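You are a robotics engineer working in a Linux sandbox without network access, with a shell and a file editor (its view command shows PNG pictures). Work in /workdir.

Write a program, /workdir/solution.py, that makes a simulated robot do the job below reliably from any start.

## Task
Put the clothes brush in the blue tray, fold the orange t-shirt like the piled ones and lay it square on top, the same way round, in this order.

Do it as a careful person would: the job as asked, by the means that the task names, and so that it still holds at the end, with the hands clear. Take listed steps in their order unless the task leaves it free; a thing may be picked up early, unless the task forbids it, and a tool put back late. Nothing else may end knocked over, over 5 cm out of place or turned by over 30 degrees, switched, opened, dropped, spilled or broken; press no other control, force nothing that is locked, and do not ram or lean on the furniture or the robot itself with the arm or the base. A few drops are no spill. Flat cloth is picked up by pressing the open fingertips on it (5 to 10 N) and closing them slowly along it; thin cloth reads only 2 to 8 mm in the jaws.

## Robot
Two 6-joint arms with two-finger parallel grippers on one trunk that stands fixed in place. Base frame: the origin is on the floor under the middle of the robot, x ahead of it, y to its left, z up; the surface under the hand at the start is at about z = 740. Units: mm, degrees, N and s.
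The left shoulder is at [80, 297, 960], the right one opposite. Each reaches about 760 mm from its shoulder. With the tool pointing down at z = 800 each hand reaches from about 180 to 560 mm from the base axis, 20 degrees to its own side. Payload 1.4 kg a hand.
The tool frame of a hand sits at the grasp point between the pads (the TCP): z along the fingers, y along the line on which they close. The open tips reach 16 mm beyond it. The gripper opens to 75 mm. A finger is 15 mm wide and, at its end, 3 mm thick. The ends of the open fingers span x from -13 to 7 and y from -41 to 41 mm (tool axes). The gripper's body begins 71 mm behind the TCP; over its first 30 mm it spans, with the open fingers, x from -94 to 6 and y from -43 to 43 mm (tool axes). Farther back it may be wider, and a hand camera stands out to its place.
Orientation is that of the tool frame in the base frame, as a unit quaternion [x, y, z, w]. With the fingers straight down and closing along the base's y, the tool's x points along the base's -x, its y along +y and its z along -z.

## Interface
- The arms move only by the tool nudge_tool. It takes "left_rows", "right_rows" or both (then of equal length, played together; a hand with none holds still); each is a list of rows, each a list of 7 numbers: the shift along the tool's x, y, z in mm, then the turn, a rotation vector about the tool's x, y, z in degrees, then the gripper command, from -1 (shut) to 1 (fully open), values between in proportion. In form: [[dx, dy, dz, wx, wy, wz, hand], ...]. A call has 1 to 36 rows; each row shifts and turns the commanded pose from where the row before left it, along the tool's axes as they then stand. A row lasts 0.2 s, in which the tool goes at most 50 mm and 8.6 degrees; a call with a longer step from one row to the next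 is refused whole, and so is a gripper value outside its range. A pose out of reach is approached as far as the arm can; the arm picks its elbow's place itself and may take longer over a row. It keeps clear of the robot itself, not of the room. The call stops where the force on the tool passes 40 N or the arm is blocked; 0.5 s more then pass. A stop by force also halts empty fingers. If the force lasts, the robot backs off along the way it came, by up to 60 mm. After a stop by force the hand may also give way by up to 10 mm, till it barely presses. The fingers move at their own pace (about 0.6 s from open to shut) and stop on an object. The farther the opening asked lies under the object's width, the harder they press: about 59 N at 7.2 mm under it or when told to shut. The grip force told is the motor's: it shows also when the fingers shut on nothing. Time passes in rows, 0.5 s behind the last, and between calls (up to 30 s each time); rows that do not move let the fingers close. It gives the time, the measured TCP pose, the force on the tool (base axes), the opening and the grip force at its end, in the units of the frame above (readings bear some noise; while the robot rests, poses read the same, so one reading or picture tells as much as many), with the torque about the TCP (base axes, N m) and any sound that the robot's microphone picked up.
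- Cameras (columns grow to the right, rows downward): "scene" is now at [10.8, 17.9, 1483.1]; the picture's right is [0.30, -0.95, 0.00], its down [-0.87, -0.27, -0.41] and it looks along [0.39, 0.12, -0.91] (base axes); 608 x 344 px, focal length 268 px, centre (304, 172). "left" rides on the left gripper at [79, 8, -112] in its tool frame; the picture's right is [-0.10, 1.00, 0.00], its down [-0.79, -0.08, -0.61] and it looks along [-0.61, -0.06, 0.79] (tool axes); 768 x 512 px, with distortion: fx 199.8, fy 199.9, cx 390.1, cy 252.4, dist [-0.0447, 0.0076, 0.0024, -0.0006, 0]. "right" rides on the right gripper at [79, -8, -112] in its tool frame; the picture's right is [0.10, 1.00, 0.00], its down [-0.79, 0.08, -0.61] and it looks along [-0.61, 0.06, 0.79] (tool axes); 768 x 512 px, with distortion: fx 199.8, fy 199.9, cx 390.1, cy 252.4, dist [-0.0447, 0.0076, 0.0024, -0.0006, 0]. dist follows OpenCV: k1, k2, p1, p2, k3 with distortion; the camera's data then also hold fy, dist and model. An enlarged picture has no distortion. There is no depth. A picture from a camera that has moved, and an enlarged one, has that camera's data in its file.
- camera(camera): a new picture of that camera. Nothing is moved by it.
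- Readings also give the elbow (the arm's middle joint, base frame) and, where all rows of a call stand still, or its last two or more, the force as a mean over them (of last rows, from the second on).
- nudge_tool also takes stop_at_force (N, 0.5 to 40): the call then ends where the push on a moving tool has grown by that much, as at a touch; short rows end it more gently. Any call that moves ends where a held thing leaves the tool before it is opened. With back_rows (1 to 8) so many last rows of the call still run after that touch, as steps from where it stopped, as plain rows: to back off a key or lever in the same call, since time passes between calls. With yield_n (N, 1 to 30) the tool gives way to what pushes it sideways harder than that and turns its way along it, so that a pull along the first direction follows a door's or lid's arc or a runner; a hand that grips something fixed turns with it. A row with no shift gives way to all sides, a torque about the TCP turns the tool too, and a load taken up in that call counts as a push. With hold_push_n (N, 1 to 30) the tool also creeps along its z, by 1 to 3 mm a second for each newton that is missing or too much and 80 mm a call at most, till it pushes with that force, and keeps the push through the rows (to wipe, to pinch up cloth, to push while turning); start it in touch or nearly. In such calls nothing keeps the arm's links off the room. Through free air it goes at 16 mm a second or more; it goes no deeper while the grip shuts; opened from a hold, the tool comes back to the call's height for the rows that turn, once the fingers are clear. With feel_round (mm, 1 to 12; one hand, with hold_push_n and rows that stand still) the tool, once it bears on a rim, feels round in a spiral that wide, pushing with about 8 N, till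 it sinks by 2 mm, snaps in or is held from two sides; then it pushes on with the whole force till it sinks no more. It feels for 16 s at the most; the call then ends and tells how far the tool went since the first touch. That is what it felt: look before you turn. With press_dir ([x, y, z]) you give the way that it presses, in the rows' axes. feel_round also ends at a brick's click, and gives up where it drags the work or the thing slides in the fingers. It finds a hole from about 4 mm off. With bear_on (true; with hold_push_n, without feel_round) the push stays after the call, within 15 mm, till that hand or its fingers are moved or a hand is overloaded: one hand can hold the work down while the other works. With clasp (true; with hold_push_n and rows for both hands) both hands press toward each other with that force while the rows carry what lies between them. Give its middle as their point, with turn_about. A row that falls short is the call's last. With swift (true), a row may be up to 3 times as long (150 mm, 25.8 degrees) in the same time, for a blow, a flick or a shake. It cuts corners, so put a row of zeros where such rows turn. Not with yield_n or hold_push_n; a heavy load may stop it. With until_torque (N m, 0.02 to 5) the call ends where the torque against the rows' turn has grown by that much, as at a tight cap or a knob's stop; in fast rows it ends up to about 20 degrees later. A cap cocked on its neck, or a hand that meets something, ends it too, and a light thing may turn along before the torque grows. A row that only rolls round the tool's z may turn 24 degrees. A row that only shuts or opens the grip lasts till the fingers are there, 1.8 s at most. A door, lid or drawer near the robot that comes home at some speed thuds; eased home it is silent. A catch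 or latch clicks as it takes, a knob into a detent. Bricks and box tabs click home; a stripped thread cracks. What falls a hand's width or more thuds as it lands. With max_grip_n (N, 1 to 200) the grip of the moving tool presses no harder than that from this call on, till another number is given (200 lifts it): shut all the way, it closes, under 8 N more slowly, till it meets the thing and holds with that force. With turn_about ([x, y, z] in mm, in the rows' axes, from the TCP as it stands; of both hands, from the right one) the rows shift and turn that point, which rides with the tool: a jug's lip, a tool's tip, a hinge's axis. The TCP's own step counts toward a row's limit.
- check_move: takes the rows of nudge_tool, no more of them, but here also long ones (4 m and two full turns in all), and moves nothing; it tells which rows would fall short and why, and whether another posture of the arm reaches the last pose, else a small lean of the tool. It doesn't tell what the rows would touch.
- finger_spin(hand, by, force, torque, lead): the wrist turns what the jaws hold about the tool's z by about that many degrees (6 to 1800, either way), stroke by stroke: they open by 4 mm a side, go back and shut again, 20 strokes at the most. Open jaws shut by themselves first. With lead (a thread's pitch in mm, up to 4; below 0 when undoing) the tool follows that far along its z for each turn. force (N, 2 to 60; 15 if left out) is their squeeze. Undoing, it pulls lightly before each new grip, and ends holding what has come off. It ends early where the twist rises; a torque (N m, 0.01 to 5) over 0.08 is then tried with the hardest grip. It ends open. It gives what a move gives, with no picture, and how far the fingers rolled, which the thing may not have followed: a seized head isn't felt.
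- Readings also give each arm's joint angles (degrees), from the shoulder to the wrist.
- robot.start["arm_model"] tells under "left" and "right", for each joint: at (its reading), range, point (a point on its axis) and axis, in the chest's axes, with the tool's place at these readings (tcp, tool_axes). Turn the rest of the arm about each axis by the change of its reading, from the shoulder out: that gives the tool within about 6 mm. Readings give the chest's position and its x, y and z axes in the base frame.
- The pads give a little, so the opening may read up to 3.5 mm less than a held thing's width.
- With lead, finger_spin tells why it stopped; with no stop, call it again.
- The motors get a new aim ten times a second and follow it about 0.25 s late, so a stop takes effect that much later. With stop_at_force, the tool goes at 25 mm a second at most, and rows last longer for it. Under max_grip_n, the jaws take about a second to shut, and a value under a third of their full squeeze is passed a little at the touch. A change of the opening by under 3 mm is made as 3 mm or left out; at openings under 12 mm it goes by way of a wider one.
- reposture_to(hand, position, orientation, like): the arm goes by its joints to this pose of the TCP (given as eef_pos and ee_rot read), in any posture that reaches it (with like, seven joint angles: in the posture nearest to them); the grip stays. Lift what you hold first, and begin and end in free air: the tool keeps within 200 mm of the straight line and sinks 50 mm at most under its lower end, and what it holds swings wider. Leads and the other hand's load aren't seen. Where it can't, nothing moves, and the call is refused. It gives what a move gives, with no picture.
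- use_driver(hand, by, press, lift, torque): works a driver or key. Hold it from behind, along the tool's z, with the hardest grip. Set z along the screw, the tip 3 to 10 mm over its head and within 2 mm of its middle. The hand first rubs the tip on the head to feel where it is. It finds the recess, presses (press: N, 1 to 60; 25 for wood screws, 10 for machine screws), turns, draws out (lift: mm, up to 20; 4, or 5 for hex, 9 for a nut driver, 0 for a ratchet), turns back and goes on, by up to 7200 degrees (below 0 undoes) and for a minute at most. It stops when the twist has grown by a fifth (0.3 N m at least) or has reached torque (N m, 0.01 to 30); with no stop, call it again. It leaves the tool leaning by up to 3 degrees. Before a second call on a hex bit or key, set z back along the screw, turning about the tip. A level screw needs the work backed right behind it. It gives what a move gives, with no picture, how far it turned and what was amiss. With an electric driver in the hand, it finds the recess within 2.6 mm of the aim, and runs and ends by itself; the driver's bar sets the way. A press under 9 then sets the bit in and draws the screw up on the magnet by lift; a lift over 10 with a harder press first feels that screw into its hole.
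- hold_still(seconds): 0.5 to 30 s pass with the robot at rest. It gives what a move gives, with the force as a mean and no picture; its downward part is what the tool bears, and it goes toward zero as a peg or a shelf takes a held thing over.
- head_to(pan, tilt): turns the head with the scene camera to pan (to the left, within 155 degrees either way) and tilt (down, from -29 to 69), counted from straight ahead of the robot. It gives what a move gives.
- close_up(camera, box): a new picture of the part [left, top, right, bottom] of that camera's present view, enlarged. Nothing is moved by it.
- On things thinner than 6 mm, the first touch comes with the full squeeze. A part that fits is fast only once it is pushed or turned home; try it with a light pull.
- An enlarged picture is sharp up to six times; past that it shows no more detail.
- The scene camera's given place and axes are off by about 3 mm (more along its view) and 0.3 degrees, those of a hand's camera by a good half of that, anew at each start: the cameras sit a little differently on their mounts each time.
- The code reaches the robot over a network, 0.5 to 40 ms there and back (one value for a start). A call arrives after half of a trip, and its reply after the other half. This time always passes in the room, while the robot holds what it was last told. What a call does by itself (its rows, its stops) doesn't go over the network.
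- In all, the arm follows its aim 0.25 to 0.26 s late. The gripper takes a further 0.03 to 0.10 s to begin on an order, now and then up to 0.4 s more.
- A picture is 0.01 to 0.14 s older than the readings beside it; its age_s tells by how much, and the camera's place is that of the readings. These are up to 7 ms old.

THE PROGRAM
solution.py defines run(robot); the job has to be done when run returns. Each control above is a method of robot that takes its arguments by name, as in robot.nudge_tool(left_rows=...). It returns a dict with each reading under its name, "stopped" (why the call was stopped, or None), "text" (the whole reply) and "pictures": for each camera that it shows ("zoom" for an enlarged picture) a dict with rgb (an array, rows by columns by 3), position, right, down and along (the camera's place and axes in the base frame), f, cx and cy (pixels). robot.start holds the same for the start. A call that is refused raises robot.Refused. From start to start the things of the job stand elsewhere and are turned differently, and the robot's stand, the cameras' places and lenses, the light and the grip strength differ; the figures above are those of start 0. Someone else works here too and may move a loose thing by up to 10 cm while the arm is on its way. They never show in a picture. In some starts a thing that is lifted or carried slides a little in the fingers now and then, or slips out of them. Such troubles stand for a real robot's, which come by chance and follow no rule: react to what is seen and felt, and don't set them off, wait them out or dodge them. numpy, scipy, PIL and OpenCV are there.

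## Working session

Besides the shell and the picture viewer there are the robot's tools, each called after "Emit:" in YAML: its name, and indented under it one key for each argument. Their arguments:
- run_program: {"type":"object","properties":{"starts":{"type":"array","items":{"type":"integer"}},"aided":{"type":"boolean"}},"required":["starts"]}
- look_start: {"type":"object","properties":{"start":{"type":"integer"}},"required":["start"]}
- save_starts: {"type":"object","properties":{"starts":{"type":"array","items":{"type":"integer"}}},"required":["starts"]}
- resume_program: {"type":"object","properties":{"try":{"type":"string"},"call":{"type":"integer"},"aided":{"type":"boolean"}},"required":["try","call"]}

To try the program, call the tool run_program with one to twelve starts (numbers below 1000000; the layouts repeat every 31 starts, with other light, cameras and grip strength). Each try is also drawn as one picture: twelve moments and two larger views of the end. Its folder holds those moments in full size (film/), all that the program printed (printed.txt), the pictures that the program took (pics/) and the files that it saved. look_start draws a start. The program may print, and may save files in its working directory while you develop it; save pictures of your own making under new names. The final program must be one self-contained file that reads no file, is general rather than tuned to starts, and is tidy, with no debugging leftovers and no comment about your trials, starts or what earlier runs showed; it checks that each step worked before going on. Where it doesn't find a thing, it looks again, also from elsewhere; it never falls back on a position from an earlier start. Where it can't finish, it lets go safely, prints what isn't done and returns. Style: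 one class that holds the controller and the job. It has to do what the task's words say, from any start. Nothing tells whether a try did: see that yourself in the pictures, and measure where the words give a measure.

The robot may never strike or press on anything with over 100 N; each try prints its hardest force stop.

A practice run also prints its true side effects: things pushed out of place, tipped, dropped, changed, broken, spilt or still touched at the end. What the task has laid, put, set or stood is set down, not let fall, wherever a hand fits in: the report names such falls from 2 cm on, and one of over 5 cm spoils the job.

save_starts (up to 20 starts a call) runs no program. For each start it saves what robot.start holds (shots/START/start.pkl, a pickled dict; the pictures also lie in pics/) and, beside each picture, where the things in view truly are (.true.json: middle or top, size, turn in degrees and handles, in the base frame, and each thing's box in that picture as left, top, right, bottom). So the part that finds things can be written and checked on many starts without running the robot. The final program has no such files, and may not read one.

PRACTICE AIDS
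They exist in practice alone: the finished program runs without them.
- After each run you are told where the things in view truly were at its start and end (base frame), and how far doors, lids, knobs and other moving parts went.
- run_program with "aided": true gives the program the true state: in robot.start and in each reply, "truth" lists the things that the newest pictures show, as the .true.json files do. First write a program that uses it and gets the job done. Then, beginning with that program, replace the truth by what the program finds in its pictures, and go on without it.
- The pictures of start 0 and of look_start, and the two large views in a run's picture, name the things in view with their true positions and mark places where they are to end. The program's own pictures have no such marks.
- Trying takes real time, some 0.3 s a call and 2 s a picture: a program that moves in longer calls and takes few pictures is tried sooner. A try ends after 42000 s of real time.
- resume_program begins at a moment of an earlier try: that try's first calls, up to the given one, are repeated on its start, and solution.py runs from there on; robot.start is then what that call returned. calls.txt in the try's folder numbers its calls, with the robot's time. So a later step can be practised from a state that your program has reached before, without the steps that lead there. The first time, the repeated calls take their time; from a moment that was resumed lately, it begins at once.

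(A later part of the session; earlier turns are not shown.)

Emit:
run_program:
  starts: [806,807,808,810,811,812,813,814,815,816,817,818]

```text
start 806: the program ran to its end; ended at 252 s after 112 calls; force stops 0; side effects: none; picture: runs/068_start806/film.png
truly, at the start (base frame, mm): clothes brush middle [325.0, -70.0, 757.0], turned 168.0 degrees; tee tray top [603.0, -215.0, 744.0], turned -129.0 degrees; orange t-shirt middle [454.0, 240.0, 742.0], its own corners (two of the hem, then the upper outer ends) [[204.0, 45.0, 742.0], [185.0, 409.0, 743.0], [567.0, 521.0, 743.0], [595.0, -27.0, 743.0]], the middle of its top edge [678.0, 252.0, 742.0], 100% lying open; folded club shirt middle [323.0, -282.0, 771.0], turned -86.0 degrees; folded club shirt middle [324.0, -288.0, 750.0], turned -89.0 degrees; blue tray middle [603.0, -215.0, 751.0], turned -129.0 degrees
truly, at the end (base frame, mm): clothes brush middle [604.0, -216.0, 761.0], turned -125.0 degrees; tee tray top [603.0, -215.0, 744.0], turned -129.0 degrees; orange t-shirt middle [312.0, -293.0, 792.0], its own corners (two of the hem, then the upper outer ends) [[431.0, -245.0, 786.0], [439.0, -325.0, 788.0], [339.0, -242.0, 795.0], [363.0, -335.0, 791.0]], the middle of its top edge [433.0, -284.0, 787.0], 27% lying open; paper tape roll middle [224.0, 560.0, 752.0], turned -90.0 degrees; remote middle [249.0, -620.0, 749.0], turned -10.0 degrees; preamp middle [389.0, -630.0, 751.0], turned -98.0 degrees; mailer left inner wall middle [306.0, -741.0, 741.0], turned to 0.0 degrees (shut 90.0, open 0.0); mailer left wall top middle [306.0, -775.0, 741.0], turned to 0.0 degrees (shut 90.0, open 0.0); folded club shirt middle [323.0, -282.0, 771.0], turned -86.0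 degrees; folded club shirt middle [324.0, -288.0, 750.0], turned -89.0 degrees; mailer left outer wall middle [306.0, -810.0, 741.0], turned to -0.0 degrees (shut 90.0, open 0.0); mailer left front ear middle [217.0, -819.0, 741.0], turned to -0.0 degrees (shut 90.0, open 0.0); mailer left back ear middle [395.0, -819.0, 741.0], turned to 0.0 degrees (shut 90.0, open 0.0); badge carton middle [614.0, -420.0, 770.0], turned -90.0 degrees; mailer left lid wing middle [486.0, -830.0, 741.0], turned to 0.0 degrees (shut 90.0, open 0.0); mailer middle [306.0, -940.0, 741.0], turned -90.0 degrees
truly, parts that move: mailer left inner wall turns from 90 (shut) to 0 (open) degrees: 0 at the start, 0 to 0 on the way, 0 at the end; mailer left wall top turns from 90 (shut) to 0 (open) degrees: 0 at the start, 0 to 0 on the way, 0 at the end; mailer left outer wall turns from 90 (shut) to 0 (open) degrees: -0 at the start, -0 to -0 on the way, -0 at the end; mailer left back ear turns from 90 (shut) to 0 (open) degrees: 0 at the start, 0 to 0 on the way, 0 at the end; mailer left lid wing turns from 90 (shut) to 0 (open) degrees: 0 at the start, 0 to 0 on the way, 0 at the end; mailer left front ear turns from 90 (shut) to 0 (open) degrees: -0 at the start, -0 to -0 on the way, -0 at the end; mailer back wall turns from 90 (shut) to 0 (open) degrees: -0 at the start, -0 to -0 on the way, -0 at the end; mailer front wall turns from 90 (shut) to 0 (open) degrees: 0 at the start, 0 to 0 on the way, 0 at the end

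start 807: the program ran to its end; ended at 260 s after 112 calls; force stops 0; side effects: none; picture: runs/068_start807/film.png
truly, at the start (base frame, mm): clothes brush middle [270.0, -141.0, 757.0], turned -10.0 degrees; tee tray top [542.0, -237.0, 744.0], turned -95.0 degrees; orange t-shirt middle [454.0, 190.0, 742.0], its own corners (two of the hem, then the upper outer ends) [[204.0, -5.0, 742.0], [185.0, 359.0, 743.0], [567.0, 471.0, 743.0], [595.0, -77.0, 743.0]], the middle of its top edge [678.0, 202.0, 742.0], 100% lying open; folded club shirt middle [310.0, -307.0, 771.0], turned -86.0 degrees; folded club shirt middle [311.0, -313.0, 750.0], turned -89.0 degrees; blue tray middle [542.0, -237.0, 751.0], turned -95.0 degrees; paper tape roll middle [224.0, 510.0, 752.0], turned -90.0 degrees
truly, at the end (base frame, mm): clothes brush middle [544.0, -238.0, 761.0], turned 84.0 degrees; tee tray top [542.0, -237.0, 744.0], turned -95.0 degrees; orange t-shirt middle [305.0, -312.0, 794.0], its own corners (two of the hem, then the upper outer ends) [[424.0, -249.0, 783.0], [420.0, -340.0, 788.0], [349.0, -276.0, 795.0], [368.0, -352.0, 796.0]], the middle of its top edge [427.0, -310.0, 783.0], 27% lying open; paper tape roll middle [224.0, 510.0, 752.0], turned -90.0 degrees; remote middle [249.0, -670.0, 749.0], turned -10.0 degrees; preamp middle [389.0, -680.0, 751.0], turned -98.0 degrees; mailer left inner wall middle [306.0, -791.0, 741.0], turned to 0.0 degrees (shut 90.0, open 0.0); folded club shirt middle [310.0, -307.0, 771.0], turned -86.0 degrees; folded club shirt middle [311.0, -313.0, 750.0], turned -89.0 degrees; mailer left wall top middle [306.0, -825.0, 741.0], turned to 0.0 degrees (shut 90.0, open 0.0);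 mailer left outer wall middle [306.0, -860.0, 741.0], turned to -0.0 degrees (shut 90.0, open 0.0); badge carton middle [614.0, -470.0, 770.0], turned -90.0 degrees; mailer left front ear middle [217.0, -869.0, 741.0], turned to -0.0 degrees (shut 90.0, open 0.0); mailer left back ear middle [395.0, -869.0, 741.0], turned to 0.0 degrees (shut 90.0, open 0.0); mailer left lid wing middle [486.0, -880.0, 741.0], turned to 0.0 degrees (shut 90.0, open 0.0)
truly, parts that move: mailer left inner wall turns from 90 (shut) to 0 (open) degrees: 0 at the start, 0 to 0 on the way, 0 at the end; mailer left back ear turns from 90 (shut) to 0 (open) degrees: 0 at the start, 0 to 0 on the way, 0 at the end; mailer left lid wing turns from 90 (shut) to 0 (open) degrees: 0 at the start, 0 to 0 on the way, 0 at the end; mailer left outer wall turns from 90 (shut) to 0 (open) degrees: -0 at the start, -0 to -0 on the way, -0 at the end; mailer left front ear turns from 90 (shut) to 0 (open) degrees: -0 at the start, -0 to -0 on the way, -0 at the end; mailer left wall top turns from 90 (shut) to 0 (open) degrees: 0 at the start, 0 to 0 on the way, 0 at the end

start 808: the program ran to its end; ended at 272 s after 112 calls; force stops 0; side effects: none; picture: runs/068_start808/film.png
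truly, at the start (base frame, mm): clothes brush middle [413.0, -230.0, 757.0], turned -29.0 degrees; tee tray top [602.0, -343.0, 744.0], turned -57.0 degrees; orange t-shirt middle [454.0, 90.0, 742.0], its own corners (two of the hem, then the upper outer ends) [[204.0, -105.0, 742.0], [185.0, 259.0, 743.0], [567.0, 371.0, 743.0], [595.0, -177.0, 743.0]], the middle of its top edge [678.0, 102.0, 742.0], 100% lying open; folded club shirt middle [304.0, -424.0, 771.0], turned -90.0 degrees; folded club shirt middle [301.0, -433.0, 750.0], turned -92.0 degrees; blue tray middle [602.0, -343.0, 751.0], turned -57.0 degrees; paper tape roll middle [224.0, 410.0, 752.0], turned -90.0 degrees
truly, at the end (base frame, mm): clothes brush middle [602.0, -334.0, 761.0], turned -60.0 degrees; tee tray top [602.0, -343.0, 744.0], turned -57.0 degrees; orange t-shirt middle [302.0, -419.0, 792.0], its own corners (two of the hem, then the upper outer ends) [[431.0, -388.0, 779.0], [421.0, -476.0, 786.0], [336.0, -369.0, 796.0], [355.0, -460.0, 793.0]], the middle of its top edge [418.0, -411.0, 787.0], 27% lying open; folded club shirt middle [304.0, -424.0, 771.0], turned -90.0 degrees; folded club shirt middle [301.0, -433.0, 750.0], turned -92.0 degrees; paper tape roll middle [224.0, 410.0, 752.0], turned -90.0 degrees; remote middle [249.0, -770.0, 749.0], turned -10.0 degrees; preamp middle [389.0, -780.0, 751.0], turned -98.0 degrees; badge carton middle [614.0, -570.0, 770.0], turned -90.0 degrees; mailer left inner wall middle [306.0, -891.0, 741.0], turned to 0.0 degrees (shut 90.0, open 0.0); blue tray middle [602.0, -343.0, 751.0], turned -57.0 degrees; mailer left wall top middle [306.0, -925.0, 741.0], turned to 0.0 degrees (shut 90.0, open 0.0)
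truly, parts that move: mailer left inner wall turns from 90 (shut) to 0 (open) degrees: 0 at the start, 0 to 0 on the way, 0 at the end; room door lever turns from 0 (shut) to 40 (open) degrees: -0 at the start, -0 to -0 on the way, -0 at the end; mailer left wall top turns from 90 (shut) to 0 (open) degrees: 0 at the start, 0 to 0 on the way, 0 at the end

start 810: the program ran to its end; ended at 280 s after 116 calls; force stops 0; side effects: none; picture: runs/068_start810/film.png
truly, at the start (base frame, mm): clothes brush middle [381.0, -35.0, 757.0], turned -47.0 degrees; tee tray top [636.0, -230.0, 744.0], turned -93.0 degrees; orange t-shirt middle [554.0, 240.0, 742.0], its own corners (two of the hem, then the upper outer ends) [[304.0, 45.0, 742.0], [285.0, 409.0, 743.0], [667.0, 521.0, 743.0], [695.0, -27.0, 743.0]], the middle of its top edge [778.0, 252.0, 742.0], 100% lying open; folded club shirt middle [412.0, -257.0, 771.0], turned -87.0 degrees; folded club shirt middle [411.0, -264.0, 750.0], turned -90.0 degrees; paper tape roll middle [324.0, 560.0, 752.0], turned -90.0 degrees
truly, at the end (base frame, mm): clothes brush middle [640.0, -234.0, 761.0], turned -95.0 degrees; tee tray top [636.0, -230.0, 744.0], turned -93.0 degrees; orange t-shirt middle [413.0, -270.0, 794.0], its own corners (two of the hem, then the upper outer ends) [[520.0, -225.0, 788.0], [523.0, -355.0, 780.0], [469.0, -235.0, 801.0], [481.0, -298.0, 789.0]], the middle of its top edge [534.0, -274.0, 780.0], 28% lying open; paper tape roll middle [324.0, 560.0, 752.0], turned -90.0 degrees; remote middle [349.0, -620.0, 749.0], turned -10.0 degrees; preamp middle [489.0, -630.0, 751.0], turned -98.0 degrees; mailer left inner wall middle [406.0, -741.0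, 741.0], turned to 0.0 degrees (shut 90.0, open 0.0); mailer left wall top middle [406.0, -775.0, 741.0], turned to 0.0 degrees (shut 90.0, open 0.0); mailer left front ear middle [317.0, -819.0, 741.0], turned to -0.0 degrees (shut 90.0, open 0.0); mailer left outer wall middle [406.0, -810.0, 741.0], turned to -0.0 degrees (shut 90.0, open 0.0); folded club shirt middle [412.0, -257.0, 771.0], turned -87.0 degrees; folded club shirt middle [411.0, -264.0, 750.0], turned -90.0 degrees; mailer left back ear middle [495.0, -819.0, 741.0], turned to 0.0 degrees (shut 90.0, open 0.0); mailer front wall middle [316.0, -940.0, 741.0], turned to 0.0 degrees (shut 90.0, open 0.0)
truly, parts that move: mailer left inner wall turns from 90 (shut) to 0 (open) degrees: 0 at the start, 0 to 0 on the way, 0 at the end; mailer left wall top turns from 90 (shut) to 0 (open) degrees: 0 at the start, 0 to 0 on the way, 0 at the end; mailer left front ear turns from 90 (shut) to 0 (open) degrees: -0 at the start, -0 to -0 on the way, -0 at the end; mailer left outer wall turns from 90 (shut) to 0 (open) degrees: -0 at the start, -0 to -0 on the way, -0 at the end; mailer left back ear turns from 90 (shut) to 0 (open) degrees: 0 at the start, 0 to 0 on the way, 0 at the end; mailer front wall turns from 90 (shut) to 0 (open) degrees: 0 at the start, 0 to 0 on the way, 0 at the end; mailer left lid wing turns from 90 (shut) to 0 (open) degrees: 0 at the start, 0 to 0 on the way, 0 at the end

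start 811: the program ran to its end; ended at 251 s after 116 calls; force stops 0; side effects: none; picture: runs/068_start811/film.png
truly, at the start (base frame, mm): clothes brush middle [395.0, -33.0, 757.0], turned 177.0 degrees; tee tray top [640.0, -183.0, 744.0], turned -87.0 degrees; orange t-shirt middle [554.0, 240.0, 742.0], its own corners (two of the hem, then the upper outer ends) [[304.0, 45.0, 742.0], [285.0, 409.0, 743.0], [667.0, 521.0, 743.0], [695.0, -27.0, 743.0]], the middle of its top edge [778.0, 252.0, 742.0], 100% lying open; remote middle [349.0, -620.0, 749.0], turned -10.0 degrees; preamp middle [489.0, -630.0, 751.0], turned -98.0 degrees; folded club shirt middle [421.0, -230.0, 771.0], turned -83.0 degrees; folded club shirt middle [424.0, -234.0, 750.0], turned -86.0 degrees; mailer left inner wall middle [406.0, -741.0, 741.0], turned to 0.0 degrees (shut 90.0, open 0.0); mailer left wall top middle [406.0, -775.0, 741.0], turned to 0.0 degrees (shut 90.0, open 0.0); mailer left outer wall middle [406.0, -810.0, 741.0], turned to -0.0 degrees (shut 90.0, open 0.0); mailer left front ear middle [317.0, -819.0, 741.0], turned to -0.0 degrees (shut 90.0, open 0.0); badge carton middle [714.0, -420.0, 770.0], turned -90.0 degrees; paper tape roll middle [324.0, 560.0, 752.0], turned -90.0 degrees; mailer left back ear middle [495.0, -819.0, 741.0], turned to 0.0 degrees (shut 90.0, open 0.0)
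truly, at the end (base frame, mm): clothes brush middle [642.0, -180.0, 761.0], turned 91.0 degrees; tee tray top [640.0, -183.0, 744.0], turned -87.0 degrees; orange t-shirt middle [409.0, -234.0, 792.0], its own corners (two of the hem, then the upper outer ends) [[517.0, -183.0, 786.0], [536.0, -252.0, 787.0], [452.0, -206.0, 803.0], [460.0, -259.0, 791.0]], the middle of its top edge [528.0, -212.0, 786.0], 28% lying open; paper tape roll middle [324.0, 560.0, 752.0], turned -90.0 degrees; remote middle [349.0, -620.0, 749.0], turned -10.0 degrees; preamp middle [489.0, -630.0, 751.0], turned -98.0 degrees; mailer left inner wall middle [406.0, -741.0, 741.0], turned to 0.0 degrees (shut 90.0, open 0.0); mailer left wall top middle [406.0, -775.0, 741.0], turned to 0.0 degrees (shut 90.0, open 0.0); mailer left front ear middle [317.0, -819.0, 741.0], turned to -0.0 degrees (shut 90.0, open 0.0); mailer left outer wall middle [406.0, -810.0, 741.0], turned to -0.0 degrees (shut 90.0, open 0.0); folded club shirt middle [421.0, -230.0, 771.0], turned -83.0 degrees; folded club shirt middle [424.0, -234.0, 750.0], turned -86.0 degrees; mailer left back ear middle [495.0, -819.0, 741.0], turned to 0.0 degrees (shut 90.0, open 0.0); mailer front wall middle [316.0, -940.0, 741.0], turned to 0.0 degrees (shut 90.0, open 0.0)
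truly, parts that move: mailer left inner wall turns from 90 (shut) to 0 (open) degrees: 0 at the start, 0 to 0 on the way, 0 at the end; mailer left wall top turns from 90 (shut) to 0 (open) degrees: 0 at the start, 0 to 0 on the way, 0 at the end; mailer left outer wall turns from 90 (shut) to 0 (open) degrees: -0 at the start, -0 to -0 on the way, -0 at the end; mailer left front ear turns from 90 (shut) to 0 (open) degrees: -0 at the start, -0 to -0 on the way, -0 at the end; mailer left back ear turns from 90 (shut) to 0 (open) degrees: 0 at the start, 0 to 0 on the way, 0 at the end; mailer front wall turns from 90 (shut) to 0 (open) degrees: 0 at the start, 0 to 0 on the way, 0 at the end; mailer left lid wing turns from 90 (shut) to 0 (open) degrees: 0 at the start, 0 to 0 on the way, 0 at the end

start 812: the program ran to its end; ended at 271 s after 112 calls; force stops 0; side effects: none; picture: runs/068_start812/film.png
truly, at the start (base frame, mm): clothes brush middle [371.0, -78.0, 757.0], turned -11.0 degrees; tee tray top [705.0, -185.0, 744.0], turned -68.0 degrees; orange t-shirt middle [504.0, 240.0, 742.0], its own corners (two of the hem, then the upper outer ends) [[254.0, 45.0, 742.0], [235.0, 409.0, 743.0], [617.0, 521.0, 743.0], [645.0, -27.0, 743.0]], the middle of its top edge [728.0, 252.0, 742.0], 100% lying open; folded club shirt middle [364.0, -304.0, 771.0], turned -89.0 degrees; folded club shirt middle [361.0, -312.0, 750.0], turned -91.0 degrees; paper tape roll middle [274.0, 560.0, 752.0], turned -90.0 degrees
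truly, at the end (base frame, mm): clothes brush middle [719.0, -172.0, 761.0], turned 115.0 degrees; tee tray top [705.0, -185.0, 744.0], turned -68.0 degrees; orange t-shirt middle [368.0, -310.0, 793.0], its own corners (two of the hem, then the upper outer ends) [[471.0, -292.0, 795.0], [472.0, -373.0, 786.0], [427.0, -265.0, 806.0], [432.0, -334.0, 791.0]], the middle of its top edge [487.0, -311.0, 776.0], 27% lying open; paper tape roll middle [274.0, 560.0, 752.0], turned -90.0 degrees; remote middle [299.0, -620.0, 749.0], turned -10.0 degrees; preamp middle [439.0, -630.0, 751.0], turned -98.0 degrees; mailer left inner wall middle [356.0, -741.0, 741.0], turned to 0.0 degrees (shut 90.0, open 0.0); mailer left wall top middle [356.0, -775.0, 741.0], turned to 0.0 degrees (shut 90.0, open 0.0); folded club shirt middle [364.0, -304.0, 771.0], turned -89.0 degrees; folded club shirt middle [361.0, -312.0, 750.0], turned -91.0 degrees; mailer left outer wall middle [356.0, -810.0, 741.0], turned to -0.0 degrees (shut 90.0, open 0.0); mailer left front ear middle [267.0, -819.0, 741.0], turned to -0.0 degrees (shut 90.0, open 0.0); mailer left back ear middle [445.0, -819.0, 741.0], turned to 0.0 degrees (shut 90.0, open 0.0); mailer left lid wing middle [536.0, -830.0, 741.0], turned to 0.0 degrees (shut 90.0, open 0.0); badge carton middle [664.0, -420.0, 770.0], turned -90.0 degrees; mailer front wall middle [266.0, -940.0, 741.0], turned to 0.0 degrees (shut 90.0, open 0.0)
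truly, parts that move: mailer left inner wall turns from 90 (shut) to 0 (open) degrees: 0 at the start, 0 to 0 on the way, 0 at the end; mailer left wall top turns from 90 (shut) to 0 (open) degrees: 0 at the start, 0 to 0 on the way, 0 at the end; mailer left outer wall turns from 90 (shut) to 0 (open) degrees: -0 at the start, -0 to -0 on the way, -0 at the end; mailer left back ear turns from 90 (shut) to 0 (open) degrees: 0 at the start, 0 to 0 on the way, 0 at the end; mailer left lid wing turns from 90 (shut) to 0 (open) degrees: 0 at the start, 0 to 0 on the way, 0 at the end; mailer left front ear turns from 90 (shut) to 0 (open) degrees: -0 at the start, -0 to -0 on the way, -0 at the end; mailer front wall turns from 90 (shut) to 0 (open) degrees: 0 at the start, 0 to 0 on the way, 0 at the end

start 813: the program ran to its end; ended at 244 s after 112 calls; force stops 0; side effects: none; picture: runs/068_start813/film.png
truly, at the start (base frame, mm): clothes brush middle [299.0, -67.0, 757.0], turned -25.0 degrees; tee tray top [603.0, -201.0, 744.0], turned -108.0 degrees; orange t-shirt middle [504.0, 240.0, 742.0], its own corners (two of the hem, then the upper outer ends) [[254.0, 45.0, 742.0], [235.0, 409.0, 743.0], [617.0, 521.0, 743.0], [645.0, -27.0, 743.0]], the middle of its top edge [728.0, 252.0, 742.0], 100% lying open; folded club shirt middle [365.0, -274.0, 771.0], turned -87.0 degrees; folded club shirt middle [365.0, -280.0, 750.0], turned -89.0 degrees; blue tray middle [603.0, -201.0, 751.0], turned -108.0 degrees; paper tape roll middle [274.0, 560.0, 752.0], turned -90.0 degrees
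truly, at the end (base frame, mm): clothes brush middle [607.0, -196.0, 761.0], turned -107.0 degrees; tee tray top [603.0, -201.0, 744.0], turned -108.0 degrees; orange t-shirt middle [352.0, -279.0, 793.0], its own corners (two of the hem, then the upper outer ends) [[461.0, -234.0, 787.0], [475.0, -324.0, 786.0], [406.0, -235.0, 795.0], [410.0, -317.0, 794.0]], the middle of its top edge [473.0, -270.0, 783.0], 27% lying open; paper tape roll middle [274.0, 560.0, 752.0], turned -90.0 degrees; remote middle [299.0, -620.0, 749.0], turned -10.0 degrees; preamp middle [439.0, -630.0, 751.0], turned -98.0 degrees; mailer left inner wall middle [356.0, -741.0, 741.0], turned to 0.0 degrees (shut 90.0, open 0.0); mailer left wall top middle [356.0, -775.0, 741.0], turned to 0.0 degrees (shut 90.0, open 0.0); folded club shirt middle [365.0, -274.0, 771.0], turned -87.0 degrees; mailer left outer wall middle [356.0, -810.0, 741.0], turned to -0.0 degrees (shut 90.0, open 0.0); folded club shirt middle [365.0, -280.0, 750.0], turned -89.0 degrees; mailer left front ear middle [267.0, -819.0, 741.0], turned to -0.0 degrees (shut 90.0, open 0.0); mailer left back ear middle [445.0, -819.0, 741.0], turned to 0.0 degrees (shut 90.0, open 0.0); mailer left lid wing middle [536.0, -830.0, 741.0], turned to 0.0 degrees (shut 90.0, open 0.0); badge carton middle [664.0, -420.0, 770.0], turned -90.0 degrees; mailer front wall middle [266.0, -940.0, 741.0], turned to 0.0 degrees (shut 90.0, open 0.0)
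truly, parts that move: mailer left inner wall turns from 90 (shut) to 0 (open) degrees: 0 at the start, 0 to 0 on the way, 0 at the end; mailer left wall top turns from 90 (shut) to 0 (open) degrees: 0 at the start, 0 to 0 on the way, 0 at the end; mailer left outer wall turns from 90 (shut) to 0 (open) degrees: -0 at the start, -0 to -0 on the way, -0 at the end; mailer left front ear turns from 90 (shut) to 0 (open) degrees: -0 at the start, -0 to -0 on the way, -0 at the end; mailer left back ear turns from 90 (shut) to 0 (open) degrees: 0 at the start, 0 to 0 on the way, 0 at the end; mailer left lid wing turns from 90 (shut) to 0 (open) degrees: 0 at the start, 0 to 0 on the way, 0 at the end; mailer front wall turns from 90 (shut) to 0 (open) degrees: 0 at the start, 0 to 0 on the way, 0 at the end

start 814: the program ran to its end; ended at 266 s after 112 calls; force stops 0; side effects: none; picture: runs/068_start814/film.png
truly, at the start (base frame, mm): clothes brush middle [395.0, -131.0, 757.0], turned -5.0 degrees; tee tray top [581.0, -311.0, 744.0], turned -95.0 degrees; orange t-shirt middle [467.0, 119.0, 742.0], its own corners (two of the hem, then the upper outer ends) [[215.0, -74.0, 742.0], [200.0, 291.0, 743.0], [582.0, 399.0, 743.0], [605.0, -150.0, 743.0]], the middle of its top edge [691.0, 129.0, 742.0], 100% lying open; folded club shirt middle [318.0, -365.0, 771.0], turned -89.0 degrees; folded club shirt middle [315.0, -373.0, 750.0], turned -91.0 degrees; blue tray middle [581.0, -311.0, 751.0], turned -95.0 degrees; paper tape roll middle [224.0, 460.0, 752.0], turned -90.0 degrees; badge carton middle [614.0, -520.0, 770.0], turned -90.0 degrees
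truly, at the end (base frame, mm): clothes brush middle [581.0, -314.0, 761.0], turned 84.0 degrees; tee tray top [581.0, -311.0, 744.0], turned -95.0 degrees; orange t-shirt middle [301.0, -366.0, 794.0], its own corners (two of the hem, then the upper outer ends) [[419.0, -328.0, 790.0], [405.0, -401.0, 796.0], [355.0, -341.0, 794.0], [337.0, -398.0, 792.0]], the middle of its top edge [423.0, -382.0, 785.0], 28% lying open; paper tape roll middle [224.0, 460.0, 752.0], turned -90.0 degrees; folded club shirt middle [317.0, -365.0, 771.0], turned -89.0 degrees; folded club shirt middle [315.0, -373.0, 750.0], turned -91.0 degrees; remote middle [249.0, -720.0, 749.0], turned -10.0 degrees; preamp middle [389.0, -730.0, 751.0], turned -98.0 degrees; mailer left inner wall middle [306.0, -841.0, 741.0], turned to 0.0 degrees (shut 90.0, open 0.0); badge carton middle [614.0, -520.0, 770.0], turned -90.0 degrees; mailer left wall top middle [306.0, -875.0, 741.0], turned to 0.0 degrees (shut 90.0, open 0.0); mailer left outer wall middle [306.0, -910.0, 741.0], turned to -0.0 degrees (shut 90.0, open 0.0); blue tray middle [581.0, -311.0, 751.0], turned -95.0 degrees; mailer left front ear middle [217.0, -919.0, 741.0], turned to -0.0 degrees (shut 90.0, open 0.0); mailer left back ear middle [395.0, -919.0, 741.0], turned to 0.0 degrees (shut 90.0, open 0.0)
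truly, parts that move: mailer left inner wall turns from 90 (shut) to 0 (open) degrees: 0 at the start, 0 to 0 on the way, 0 at the end; mailer left wall top turns from 90 (shut) to 0 (open) degrees: 0 at the start, 0 to 0 on the way, 0 at the end; mailer left outer wall turns from 90 (shut) to 0 (open) degrees: -0 at the start, -0 to -0 on the way, -0 at the end; mailer left back ear turns from 90 (shut) to 0 (open) degrees: 0 at the start, 0 to 0 on the way, 0 at the end; mailer left front ear turns from 90 (shut) to 0 (open) degrees: -0 at the start, -0 to -0 on the way, -0 at the end; room door lever turns from 0 (shut) to 40 (open) degrees: -0 at the start, -0 to -0 on the way, -0 at the end

start 815: the program ran to its end; ended at 254 s after 112 calls; force stops 0; side effects: none; picture: runs/068_start815/film.png
truly, at the start (base frame, mm): clothes brush middle [415.0, -200.0, 757.0], turned -17.0 degrees; orange t-shirt middle [454.0, 140.0, 742.0], its own corners (two of the hem, then the upper outer ends) [[204.0, -55.0, 742.0], [185.0, 309.0, 743.0], [567.0, 421.0, 743.0], [595.0, -127.0, 743.0]], the middle of its top edge [678.0, 152.0, 742.0], 100% lying open; folded club shirt middle [307.0, -395.0, 771.0], turned -88.0 degrees; folded club shirt middle [306.0, -402.0, 750.0], turned -90.0 degrees; blue tray middle [617.0, -274.0, 751.0], turned -105.0 degrees
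truly, at the end (base frame, mm): clothes brush middle [623.0, -264.0, 761.0], turned -105.0 degrees; tee tray top [617.0, -274.0, 744.0], turned -105.0 degrees; orange t-shirt middle [295.0, -399.0, 794.0], its own corners (two of the hem, then the upper outer ends) [[412.0, -328.0, 786.0], [417.0, -468.0, 788.0], [348.0, -366.0, 792.0], [348.0, -433.0, 790.0]], the middle of its top edge [413.0, -386.0, 786.0], 27% lying open; paper tape roll middle [224.0, 460.0, 752.0], turned -90.0 degrees; folded club shirt middle [307.0, -395.0, 771.0], turned -88.0 degrees; folded club shirt middle [306.0, -402.0, 750.0], turned -90.0 degrees; remote middle [249.0, -720.0, 749.0], turned -10.0 degrees; preamp middle [389.0, -730.0, 751.0], turned -98.0 degrees; mailer left inner wall middle [306.0, -841.0, 741.0], turned to 0.0 degrees (shut 90.0, open 0.0); badge carton middle [614.0, -520.0, 770.0], turned -90.0 degrees; mailer left wall top middle [306.0, -875.0, 741.0], turned to 0.0 degrees (shut 90.0, open 0.0); mailer left outer wall middle [306.0, -910.0, 741.0], turned to -0.0 degrees (shut 90.0, open 0.0); mailer left front ear middle [217.0, -919.0, 741.0], turned to -0.0 degrees (shut 90.0, open 0.0); mailer left back ear middle [395.0, -919.0, 741.0], turned to 0.0 degrees (shut 90.0, open 0.0)
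truly, parts that move: mailer left inner wall turns from 90 (shut) to 0 (open) degrees: 0 at the start, 0 to 0 on the way, 0 at the end; mailer left wall top turns from 90 (shut) to 0 (open) degrees: 0 at the start, 0 to 0 on the way, 0 at the end; mailer left outer wall turns from 90 (shut) to 0 (open) degrees: -0 at the start, -0 to -0 on the way, -0 at the end; mailer left back ear turns from 90 (shut) to 0 (open) degrees: 0 at the start, 0 to 0 on the way, 0 at the end; mailer left front ear turns from 90 (shut) to 0 (open) degrees: -0 at the start, -0 to -0 on the way, -0 at the end; room door lever turns from 0 (shut) to 40 (open) degrees: -0 at the start, -0 to -0 on the way, -0 at the end

start 816: the program ran to its end; ended at 272 s after 116 calls; force stops 0; side effects: none; picture: runs/068_start816/film.png
truly, at the start (base frame, mm): clothes brush middle [348.0, -11.0, 757.0], turned 12.0 degrees; tee tray top [599.0, -212.0, 744.0], turned -114.0 degrees; orange t-shirt middle [504.0, 240.0, 742.0], its own corners (two of the hem, then the upper outer ends) [[254.0, 45.0, 742.0], [235.0, 409.0, 743.0], [617.0, 521.0, 743.0], [645.0, -27.0, 743.0]], the middle of its top edge [728.0, 252.0, 742.0], 100% lying open; folded club shirt middle [363.0, -289.0, 771.0], turned -89.0 degrees; folded club shirt middle [360.0, -297.0, 750.0], turned -92.0 degrees; blue tray middle [599.0, -212.0, 751.0], turned -114.0 degrees; paper tape roll middle [274.0, 560.0, 752.0], turned -90.0 degrees
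truly, at the end (base frame, mm): clothes brush middle [596.0, -224.0, 761.0], turned 67.0 degrees; tee tray top [598.0, -212.0, 744.0], turned -114.0 degrees; orange t-shirt middle [363.0, -290.0, 796.0], its own corners (two of the hem, then the upper outer ends) [[476.0, -222.0, 785.0], [478.0, -384.0, 784.0], [408.0, -292.0, 797.0], [422.0, -308.0, 791.0]], the middle of its top edge [478.0, -295.0, 783.0], 28% lying open; paper tape roll middle [274.0, 560.0, 752.0], turned -90.0 degrees; remote middle [299.0, -620.0, 749.0], turned -10.0 degrees; preamp middle [439.0, -630.0, 751.0], turned -98.0 degrees; mailer left inner wall middle [356.0, -741.0, 741.0], turned to 0.0 degrees (shut 90.0, open 0.0); folded club shirt middle [362.0, -289.0, 771.0], turned -89.0 degrees; mailer left wall top middle [356.0, -775.0, 741.0], turned to 0.0 degrees (shut 90.0, open 0.0); folded club shirt middle [360.0, -297.0, 750.0], turned -92.0 degrees; mailer left outer wall middle [356.0, -810.0, 741.0], turned to -0.0 degrees (shut 90.0, open 0.0); mailer left front ear middle [267.0, -819.0, 741.0], turned to -0.0 degrees (shut 90.0, open 0.0); mailer left back ear middle [445.0, -819.0, 741.0], turned to 0.0 degrees (shut 90.0, open 0.0); badge carton middle [664.0, -420.0, 770.0], turned -90.0 degrees; mailer left lid wing middle [536.0, -830.0, 741.0], turned to 0.0 degrees (shut 90.0, open 0.0)
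truly, parts that move: mailer left inner wall turns from 90 (shut) to 0 (open) degrees: 0 at the start, 0 to 0 on the way, 0 at the end; mailer left wall top turns from 90 (shut) to 0 (open) degrees: 0 at the start, 0 to 0 on the way, 0 at the end; mailer left outer wall turns from 90 (shut) to 0 (open) degrees: -0 at the start, -0 to -0 on the way, -0 at the end; mailer left back ear turns from 90 (shut) to 0 (open) degrees: 0 at the start, 0 to 0 on the way, 0 at the end; mailer left lid wing turns from 90 (shut) to 0 (open) degrees: 0 at the start, 0 to 0 on the way, 0 at the end; mailer left front ear turns from 90 (shut) to 0 (open) degrees: -0 at the start, -0 to -0 on the way, -0 at the end; mailer front wall turns from 90 (shut) to 0 (open) degrees: 0 at the start, 0 to 0 on the way, 0 at the end

start 817: the program ran to its end; ended at 116 s after 63 calls; force stops 0; side effects: none; picture: runs/068_start817/film.png
truly, at the start (base frame, mm): clothes brush middle [251.0, -50.0, 757.0], turned -2.0 degrees; tee tray top [611.0, -224.0, 744.0], turned -123.0 degrees; orange t-shirt middle [454.0, 240.0, 742.0], its own corners (two of the hem, then the upper outer ends) [[204.0, 45.0, 742.0], [185.0, 409.0, 743.0], [567.0, 521.0, 743.0], [595.0, -27.0, 743.0]], the middle of its top edge [678.0, 252.0, 742.0], 100% lying open; folded club shirt middle [325.0, -258.0, 771.0], turned -89.0 degrees; folded club shirt middle [323.0, -266.0, 750.0], turned -91.0 degrees; blue tray middle [611.0, -224.0, 751.0], turned -123.0 degrees; paper tape roll middle [224.0, 560.0, 752.0], turned -90.0 degrees
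truly, at the end (base frame, mm): clothes brush middle [251.0, -50.0, 757.0], turned -2.0 degrees; tee tray top [611.0, -224.0, 744.0], turned -123.0 degrees; orange t-shirt middle [454.0, 240.0, 742.0], its own corners (two of the hem, then the upper outer ends) [[204.0, 45.0, 742.0], [185.0, 409.0, 743.0], [567.0, 521.0, 743.0], [595.0, -27.0, 743.0]], the middle of its top edge [678.0, 252.0, 742.0], 100% lying open; paper tape roll middle [224.0, 560.0, 752.0], turned -90.0 degrees; remote middle [249.0, -620.0, 749.0], turned -10.0 degrees; preamp middle [389.0, -630.0, 751.0], turned -98.0 degrees; mailer left inner wall middle [306.0, -741.0, 741.0], turned to 0.0 degrees (shut 90.0, open 0.0); mailer left wall top middle [306.0, -775.0, 741.0], turned to 0.0 degrees (shut 90.0, open 0.0); mailer left outer wall middle [306.0, -810.0, 741.0], turned to -0.0 degrees (shut 90.0, open 0.0); folded club shirt middle [325.0, -258.0, 771.0], turned -89.0 degrees; mailer left back ear middle [395.0, -819.0, 741.0], turned to 0.0 degrees (shut 90.0, open 0.0); folded club shirt middle [323.0, -266.0, 750.0], turned -91.0 degrees; mailer left front ear middle [217.0, -819.0, 741.0], turned to -0.0 degrees (shut 90.0, open 0.0); badge carton middle [614.0, -420.0, 770.0], turned -90.0 degrees; mailer left lid wing middle [486.0, -830.0, 741.0], turned to 0.0 degrees (shut 90.0, open 0.0); mailer middle [306.0, -940.0, 741.0], turned -90.0 degrees
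truly, parts that move: mailer left inner wall turns from 90 (shut) to 0 (open) degrees: 0 at the start, 0 to 0 on the way, 0 at the end; mailer left back ear turns from 90 (shut) to 0 (open) degrees: 0 at the start, 0 to 0 on the way, 0 at the end; mailer left lid wing turns from 90 (shut) to 0 (open) degrees: 0 at the start, 0 to 0 on the way, 0 at the end; mailer left wall top turns from 90 (shut) to 0 (open) degrees: 0 at the start, 0 to 0 on the way, 0 at the end; mailer left outer wall turns from 90 (shut) to 0 (open) degrees: -0 at the start, -0 to -0 on the way, -0 at the end; mailer left front ear turns from 90 (shut) to 0 (open) degrees: -0 at the start, -0 to -0 on the way, -0 at the end
Not done: put the brush in the tray; fold the t-shirt; lay the t-shirt on the pile (the brush does not stay in the tray).

start 818: the program ran to its end; ended at 287 s after 120 calls; force stops 0; side effects: none; picture: runs/068_start818/film.png
truly, at the start (base frame, mm): clothes brush middle [362.0, -49.0, 757.0], turned 12.0 degrees; tee tray top [700.0, -183.0, 744.0], turned -103.0 degrees; orange t-shirt middle [554.0, 290.0, 742.0], its own corners (two of the hem, then the upper outer ends) [[304.0, 95.0, 742.0], [285.0, 459.0, 743.0], [667.0, 571.0, 743.0], [695.0, 23.0, 743.0]], the middle of its top edge [778.0, 302.0, 742.0], 100% lying open; folded club shirt middle [419.0, -221.0, 771.0], turned -87.0 degrees; folded club shirt middle [419.0, -227.0, 750.0], turned -89.0 degrees; paper tape roll middle [324.0, 610.0, 752.0], turned -90.0 degrees
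truly, at the end (base frame, mm): clothes brush middle [703.0, -171.0, 761.0], turned -102.0 degrees; tee tray top [699.0, -183.0, 744.0], turned -103.0 degrees; orange t-shirt middle [411.0, -223.0, 794.0], its own corners (two of the hem, then the upper outer ends) [[509.0, -171.0, 787.0], [514.0, -237.0, 788.0], [459.0, -188.0, 800.0], [471.0, -237.0, 791.0]], the middle of its top edge [539.0, -225.0, 781.0], 28% lying open; paper tape roll middle [324.0, 610.0, 752.0], turned -90.0 degrees; remote middle [349.0, -570.0, 749.0], turned -10.0 degrees; preamp middle [489.0, -580.0, 751.0], turned -98.0 degrees; mailer left inner wall middle [406.0, -691.0, 741.0], turned to 0.0 degrees (shut 90.0, open 0.0); mailer left wall top middle [406.0, -725.0, 741.0], turned to 0.0 degrees (shut 90.0, open 0.0); mailer left front ear middle [317.0, -769.0, 741.0], turned to -0.0 degrees (shut 90.0, open 0.0); mailer left outer wall middle [406.0, -760.0, 741.0], turned to -0.0 degrees (shut 90.0, open 0.0); mailer left back ear middle [495.0, -769.0, 741.0], turned to 0.0 degrees (shut 90.0, open 0.0); folded club shirt middle [419.0, -221.0, 771.0], turned -87.0 degrees; folded club shirt middle [419.0, -227.0, 750.0], turned -89.0 degrees; mailer front wall middle [316.0, -890.0, 741.0], turned to 0.0 degrees (shut 90.0, open 0.0); mailer middle [406.0, -890.0, 741.0], turned -90.0 degrees; mailer left lid wing middle [586.0, -780.0, 741.0], turned to 0.0 degrees (shut 90.0, open 0.0)
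truly, parts that move: mailer left inner wall turns from 90 (shut) to 0 (open) degrees: 0 at the start, 0 to 0 on the way, 0 at the end; mailer left wall top turns from 90 (shut) to 0 (open) degrees: 0 at the start, 0 to 0 on the way, 0 at the end; mailer left front ear turns from 90 (shut) to 0 (open) degrees: -0 at the start, -0 to -0 on the way, -0 at the end; mailer left outer wall turns from 90 (shut) to 0 (open) degrees: -0 at the start, -0 to -0 on the way, -0 at the end; mailer left back ear turns from 90 (shut) to 0 (open) degrees: 0 at the start, 0 to 0 on the way, 0 at the end; mailer front wall turns from 90 (shut) to 0 (open) degrees: 0 at the start, 0 to 0 on the way, 0 at the end; mailer left lid wing turns from 90 (shut) to 0 (open) degrees: 0 at the start, 0 to 0 on the way, 0 at the end; mailer back wall turns from 90 (shut) to 0 (open) degrees: -0 at the start, -0 to -0 on the way, -0 at the end
```

```bash
cd /workdir/dev; python fin.py 068; python meas.py 068; cat ../runs/068_start817/printed.txt; cat ../runs/068_start817/calls.txt | cut -c1-160 | tail -50
```

```text
068_start806 L 0 right   14 left(shoulder)   -8 width  221 far   -1 print [-28. -19.] turn  0.7
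068_start807 L 1 right   10 left(shoulder)   -4 width  220 far    2 print [-17. -11.] turn -0.5
068_start808 L 2 right   -2 left(shoulder)   10 width  223 far    1 print [-23.  11.] turn  0.5
068_start810 L 4 right   22 left(shoulder)   -2 width  235 far   -6 print [-15. -13.] turn -6.3
068_start811 L 5 right    6 left(shoulder)   -2 width  218 far   -2 print [-28.  -4.] turn  2.0
068_start812 L 6 right    6 left(shoulder)    4 width  225 far  -15 print [-11.  -2.] turn -2.0
068_start813 L 7 right    4 left(shoulder)   -0 width  219 far   -9 print [-29.  -5.] turn  2.8
068_start814 L 8 right   -4 left(shoulder)    6 width  217 far  -28 print [-36.  -1.] turn -4.0
068_start815 L 9 right   10 left(shoulder)    6 width  231 far  -10 print [-34.   6.] turn  2.6
068_start816 L10 right    4 left(shoulder)    2 width  221 far   -1 print [-11.  -2.] turn  0.0
068_start817 L11 right  -30 left(shoulder)    4 width  190 far  -46 print [-46.  19.] turn -0.2
068_start818 L12 right   -2 left(shoulder)   -2 width  211 far  -11 print [-17.  -9.] turn -2.3
Not done: put the brush in the tray; fold the t-shirt; lay the t-shirt on the pile (the brush does not stay in the tray).
14 22.3 s nudge_tool
15 22.3 s camera
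16 26.3 s nudge_tool
17 26.3 s close_up
18 30.5 s nudge_tool
19 30.5 s camera
20 32.7 s nudge_tool
21 32.7 s camera
22 35.2 s nudge_tool
23 35.2 s camera
24 37.2 s nudge_tool
25 37.2 s camera
26 39.5 s nudge_tool
27 39.5 s camera
28 43.6 s nudge_tool
29 43.6 s close_up
30 47.8 s nudge_tool
31 47.8 s close_up
32 50.2 s nudge_tool
33 53.8 s nudge_tool
34 53.8 s close_up
35 58.0 s nudge_tool
36 58.0 s close_up
37 60.4 s nudge_tool
38 64.0 s nudge_tool
39 64.0 s close_up
40 68.2 s nudge_tool
41 68.2 s close_up
42 70.6 s nudge_tool
43 74.2 s nudge_tool
44 74.2 s close_up
45 78.5 s nudge_tool
46 78.5 s close_up
47 81.0 s nudge_tool
48 84.5 s nudge_tool
49 84.5 s close_up
50 88.9 s nudge_tool
51 88.9 s close_up
52 91.3 s nudge_tool
53 94.8 s nudge_tool
54 94.8 s close_up
55 99.2 s nudge_tool
56 99.2 s close_up
57 101.7 s nudge_tool
58 105.2 s nudge_tool
59 105.2 s close_up
60 109.6 s nudge_tool
61 109.6 s close_up
62 112.0 s nudge_tool
63 115.6 s nudge_tool
```

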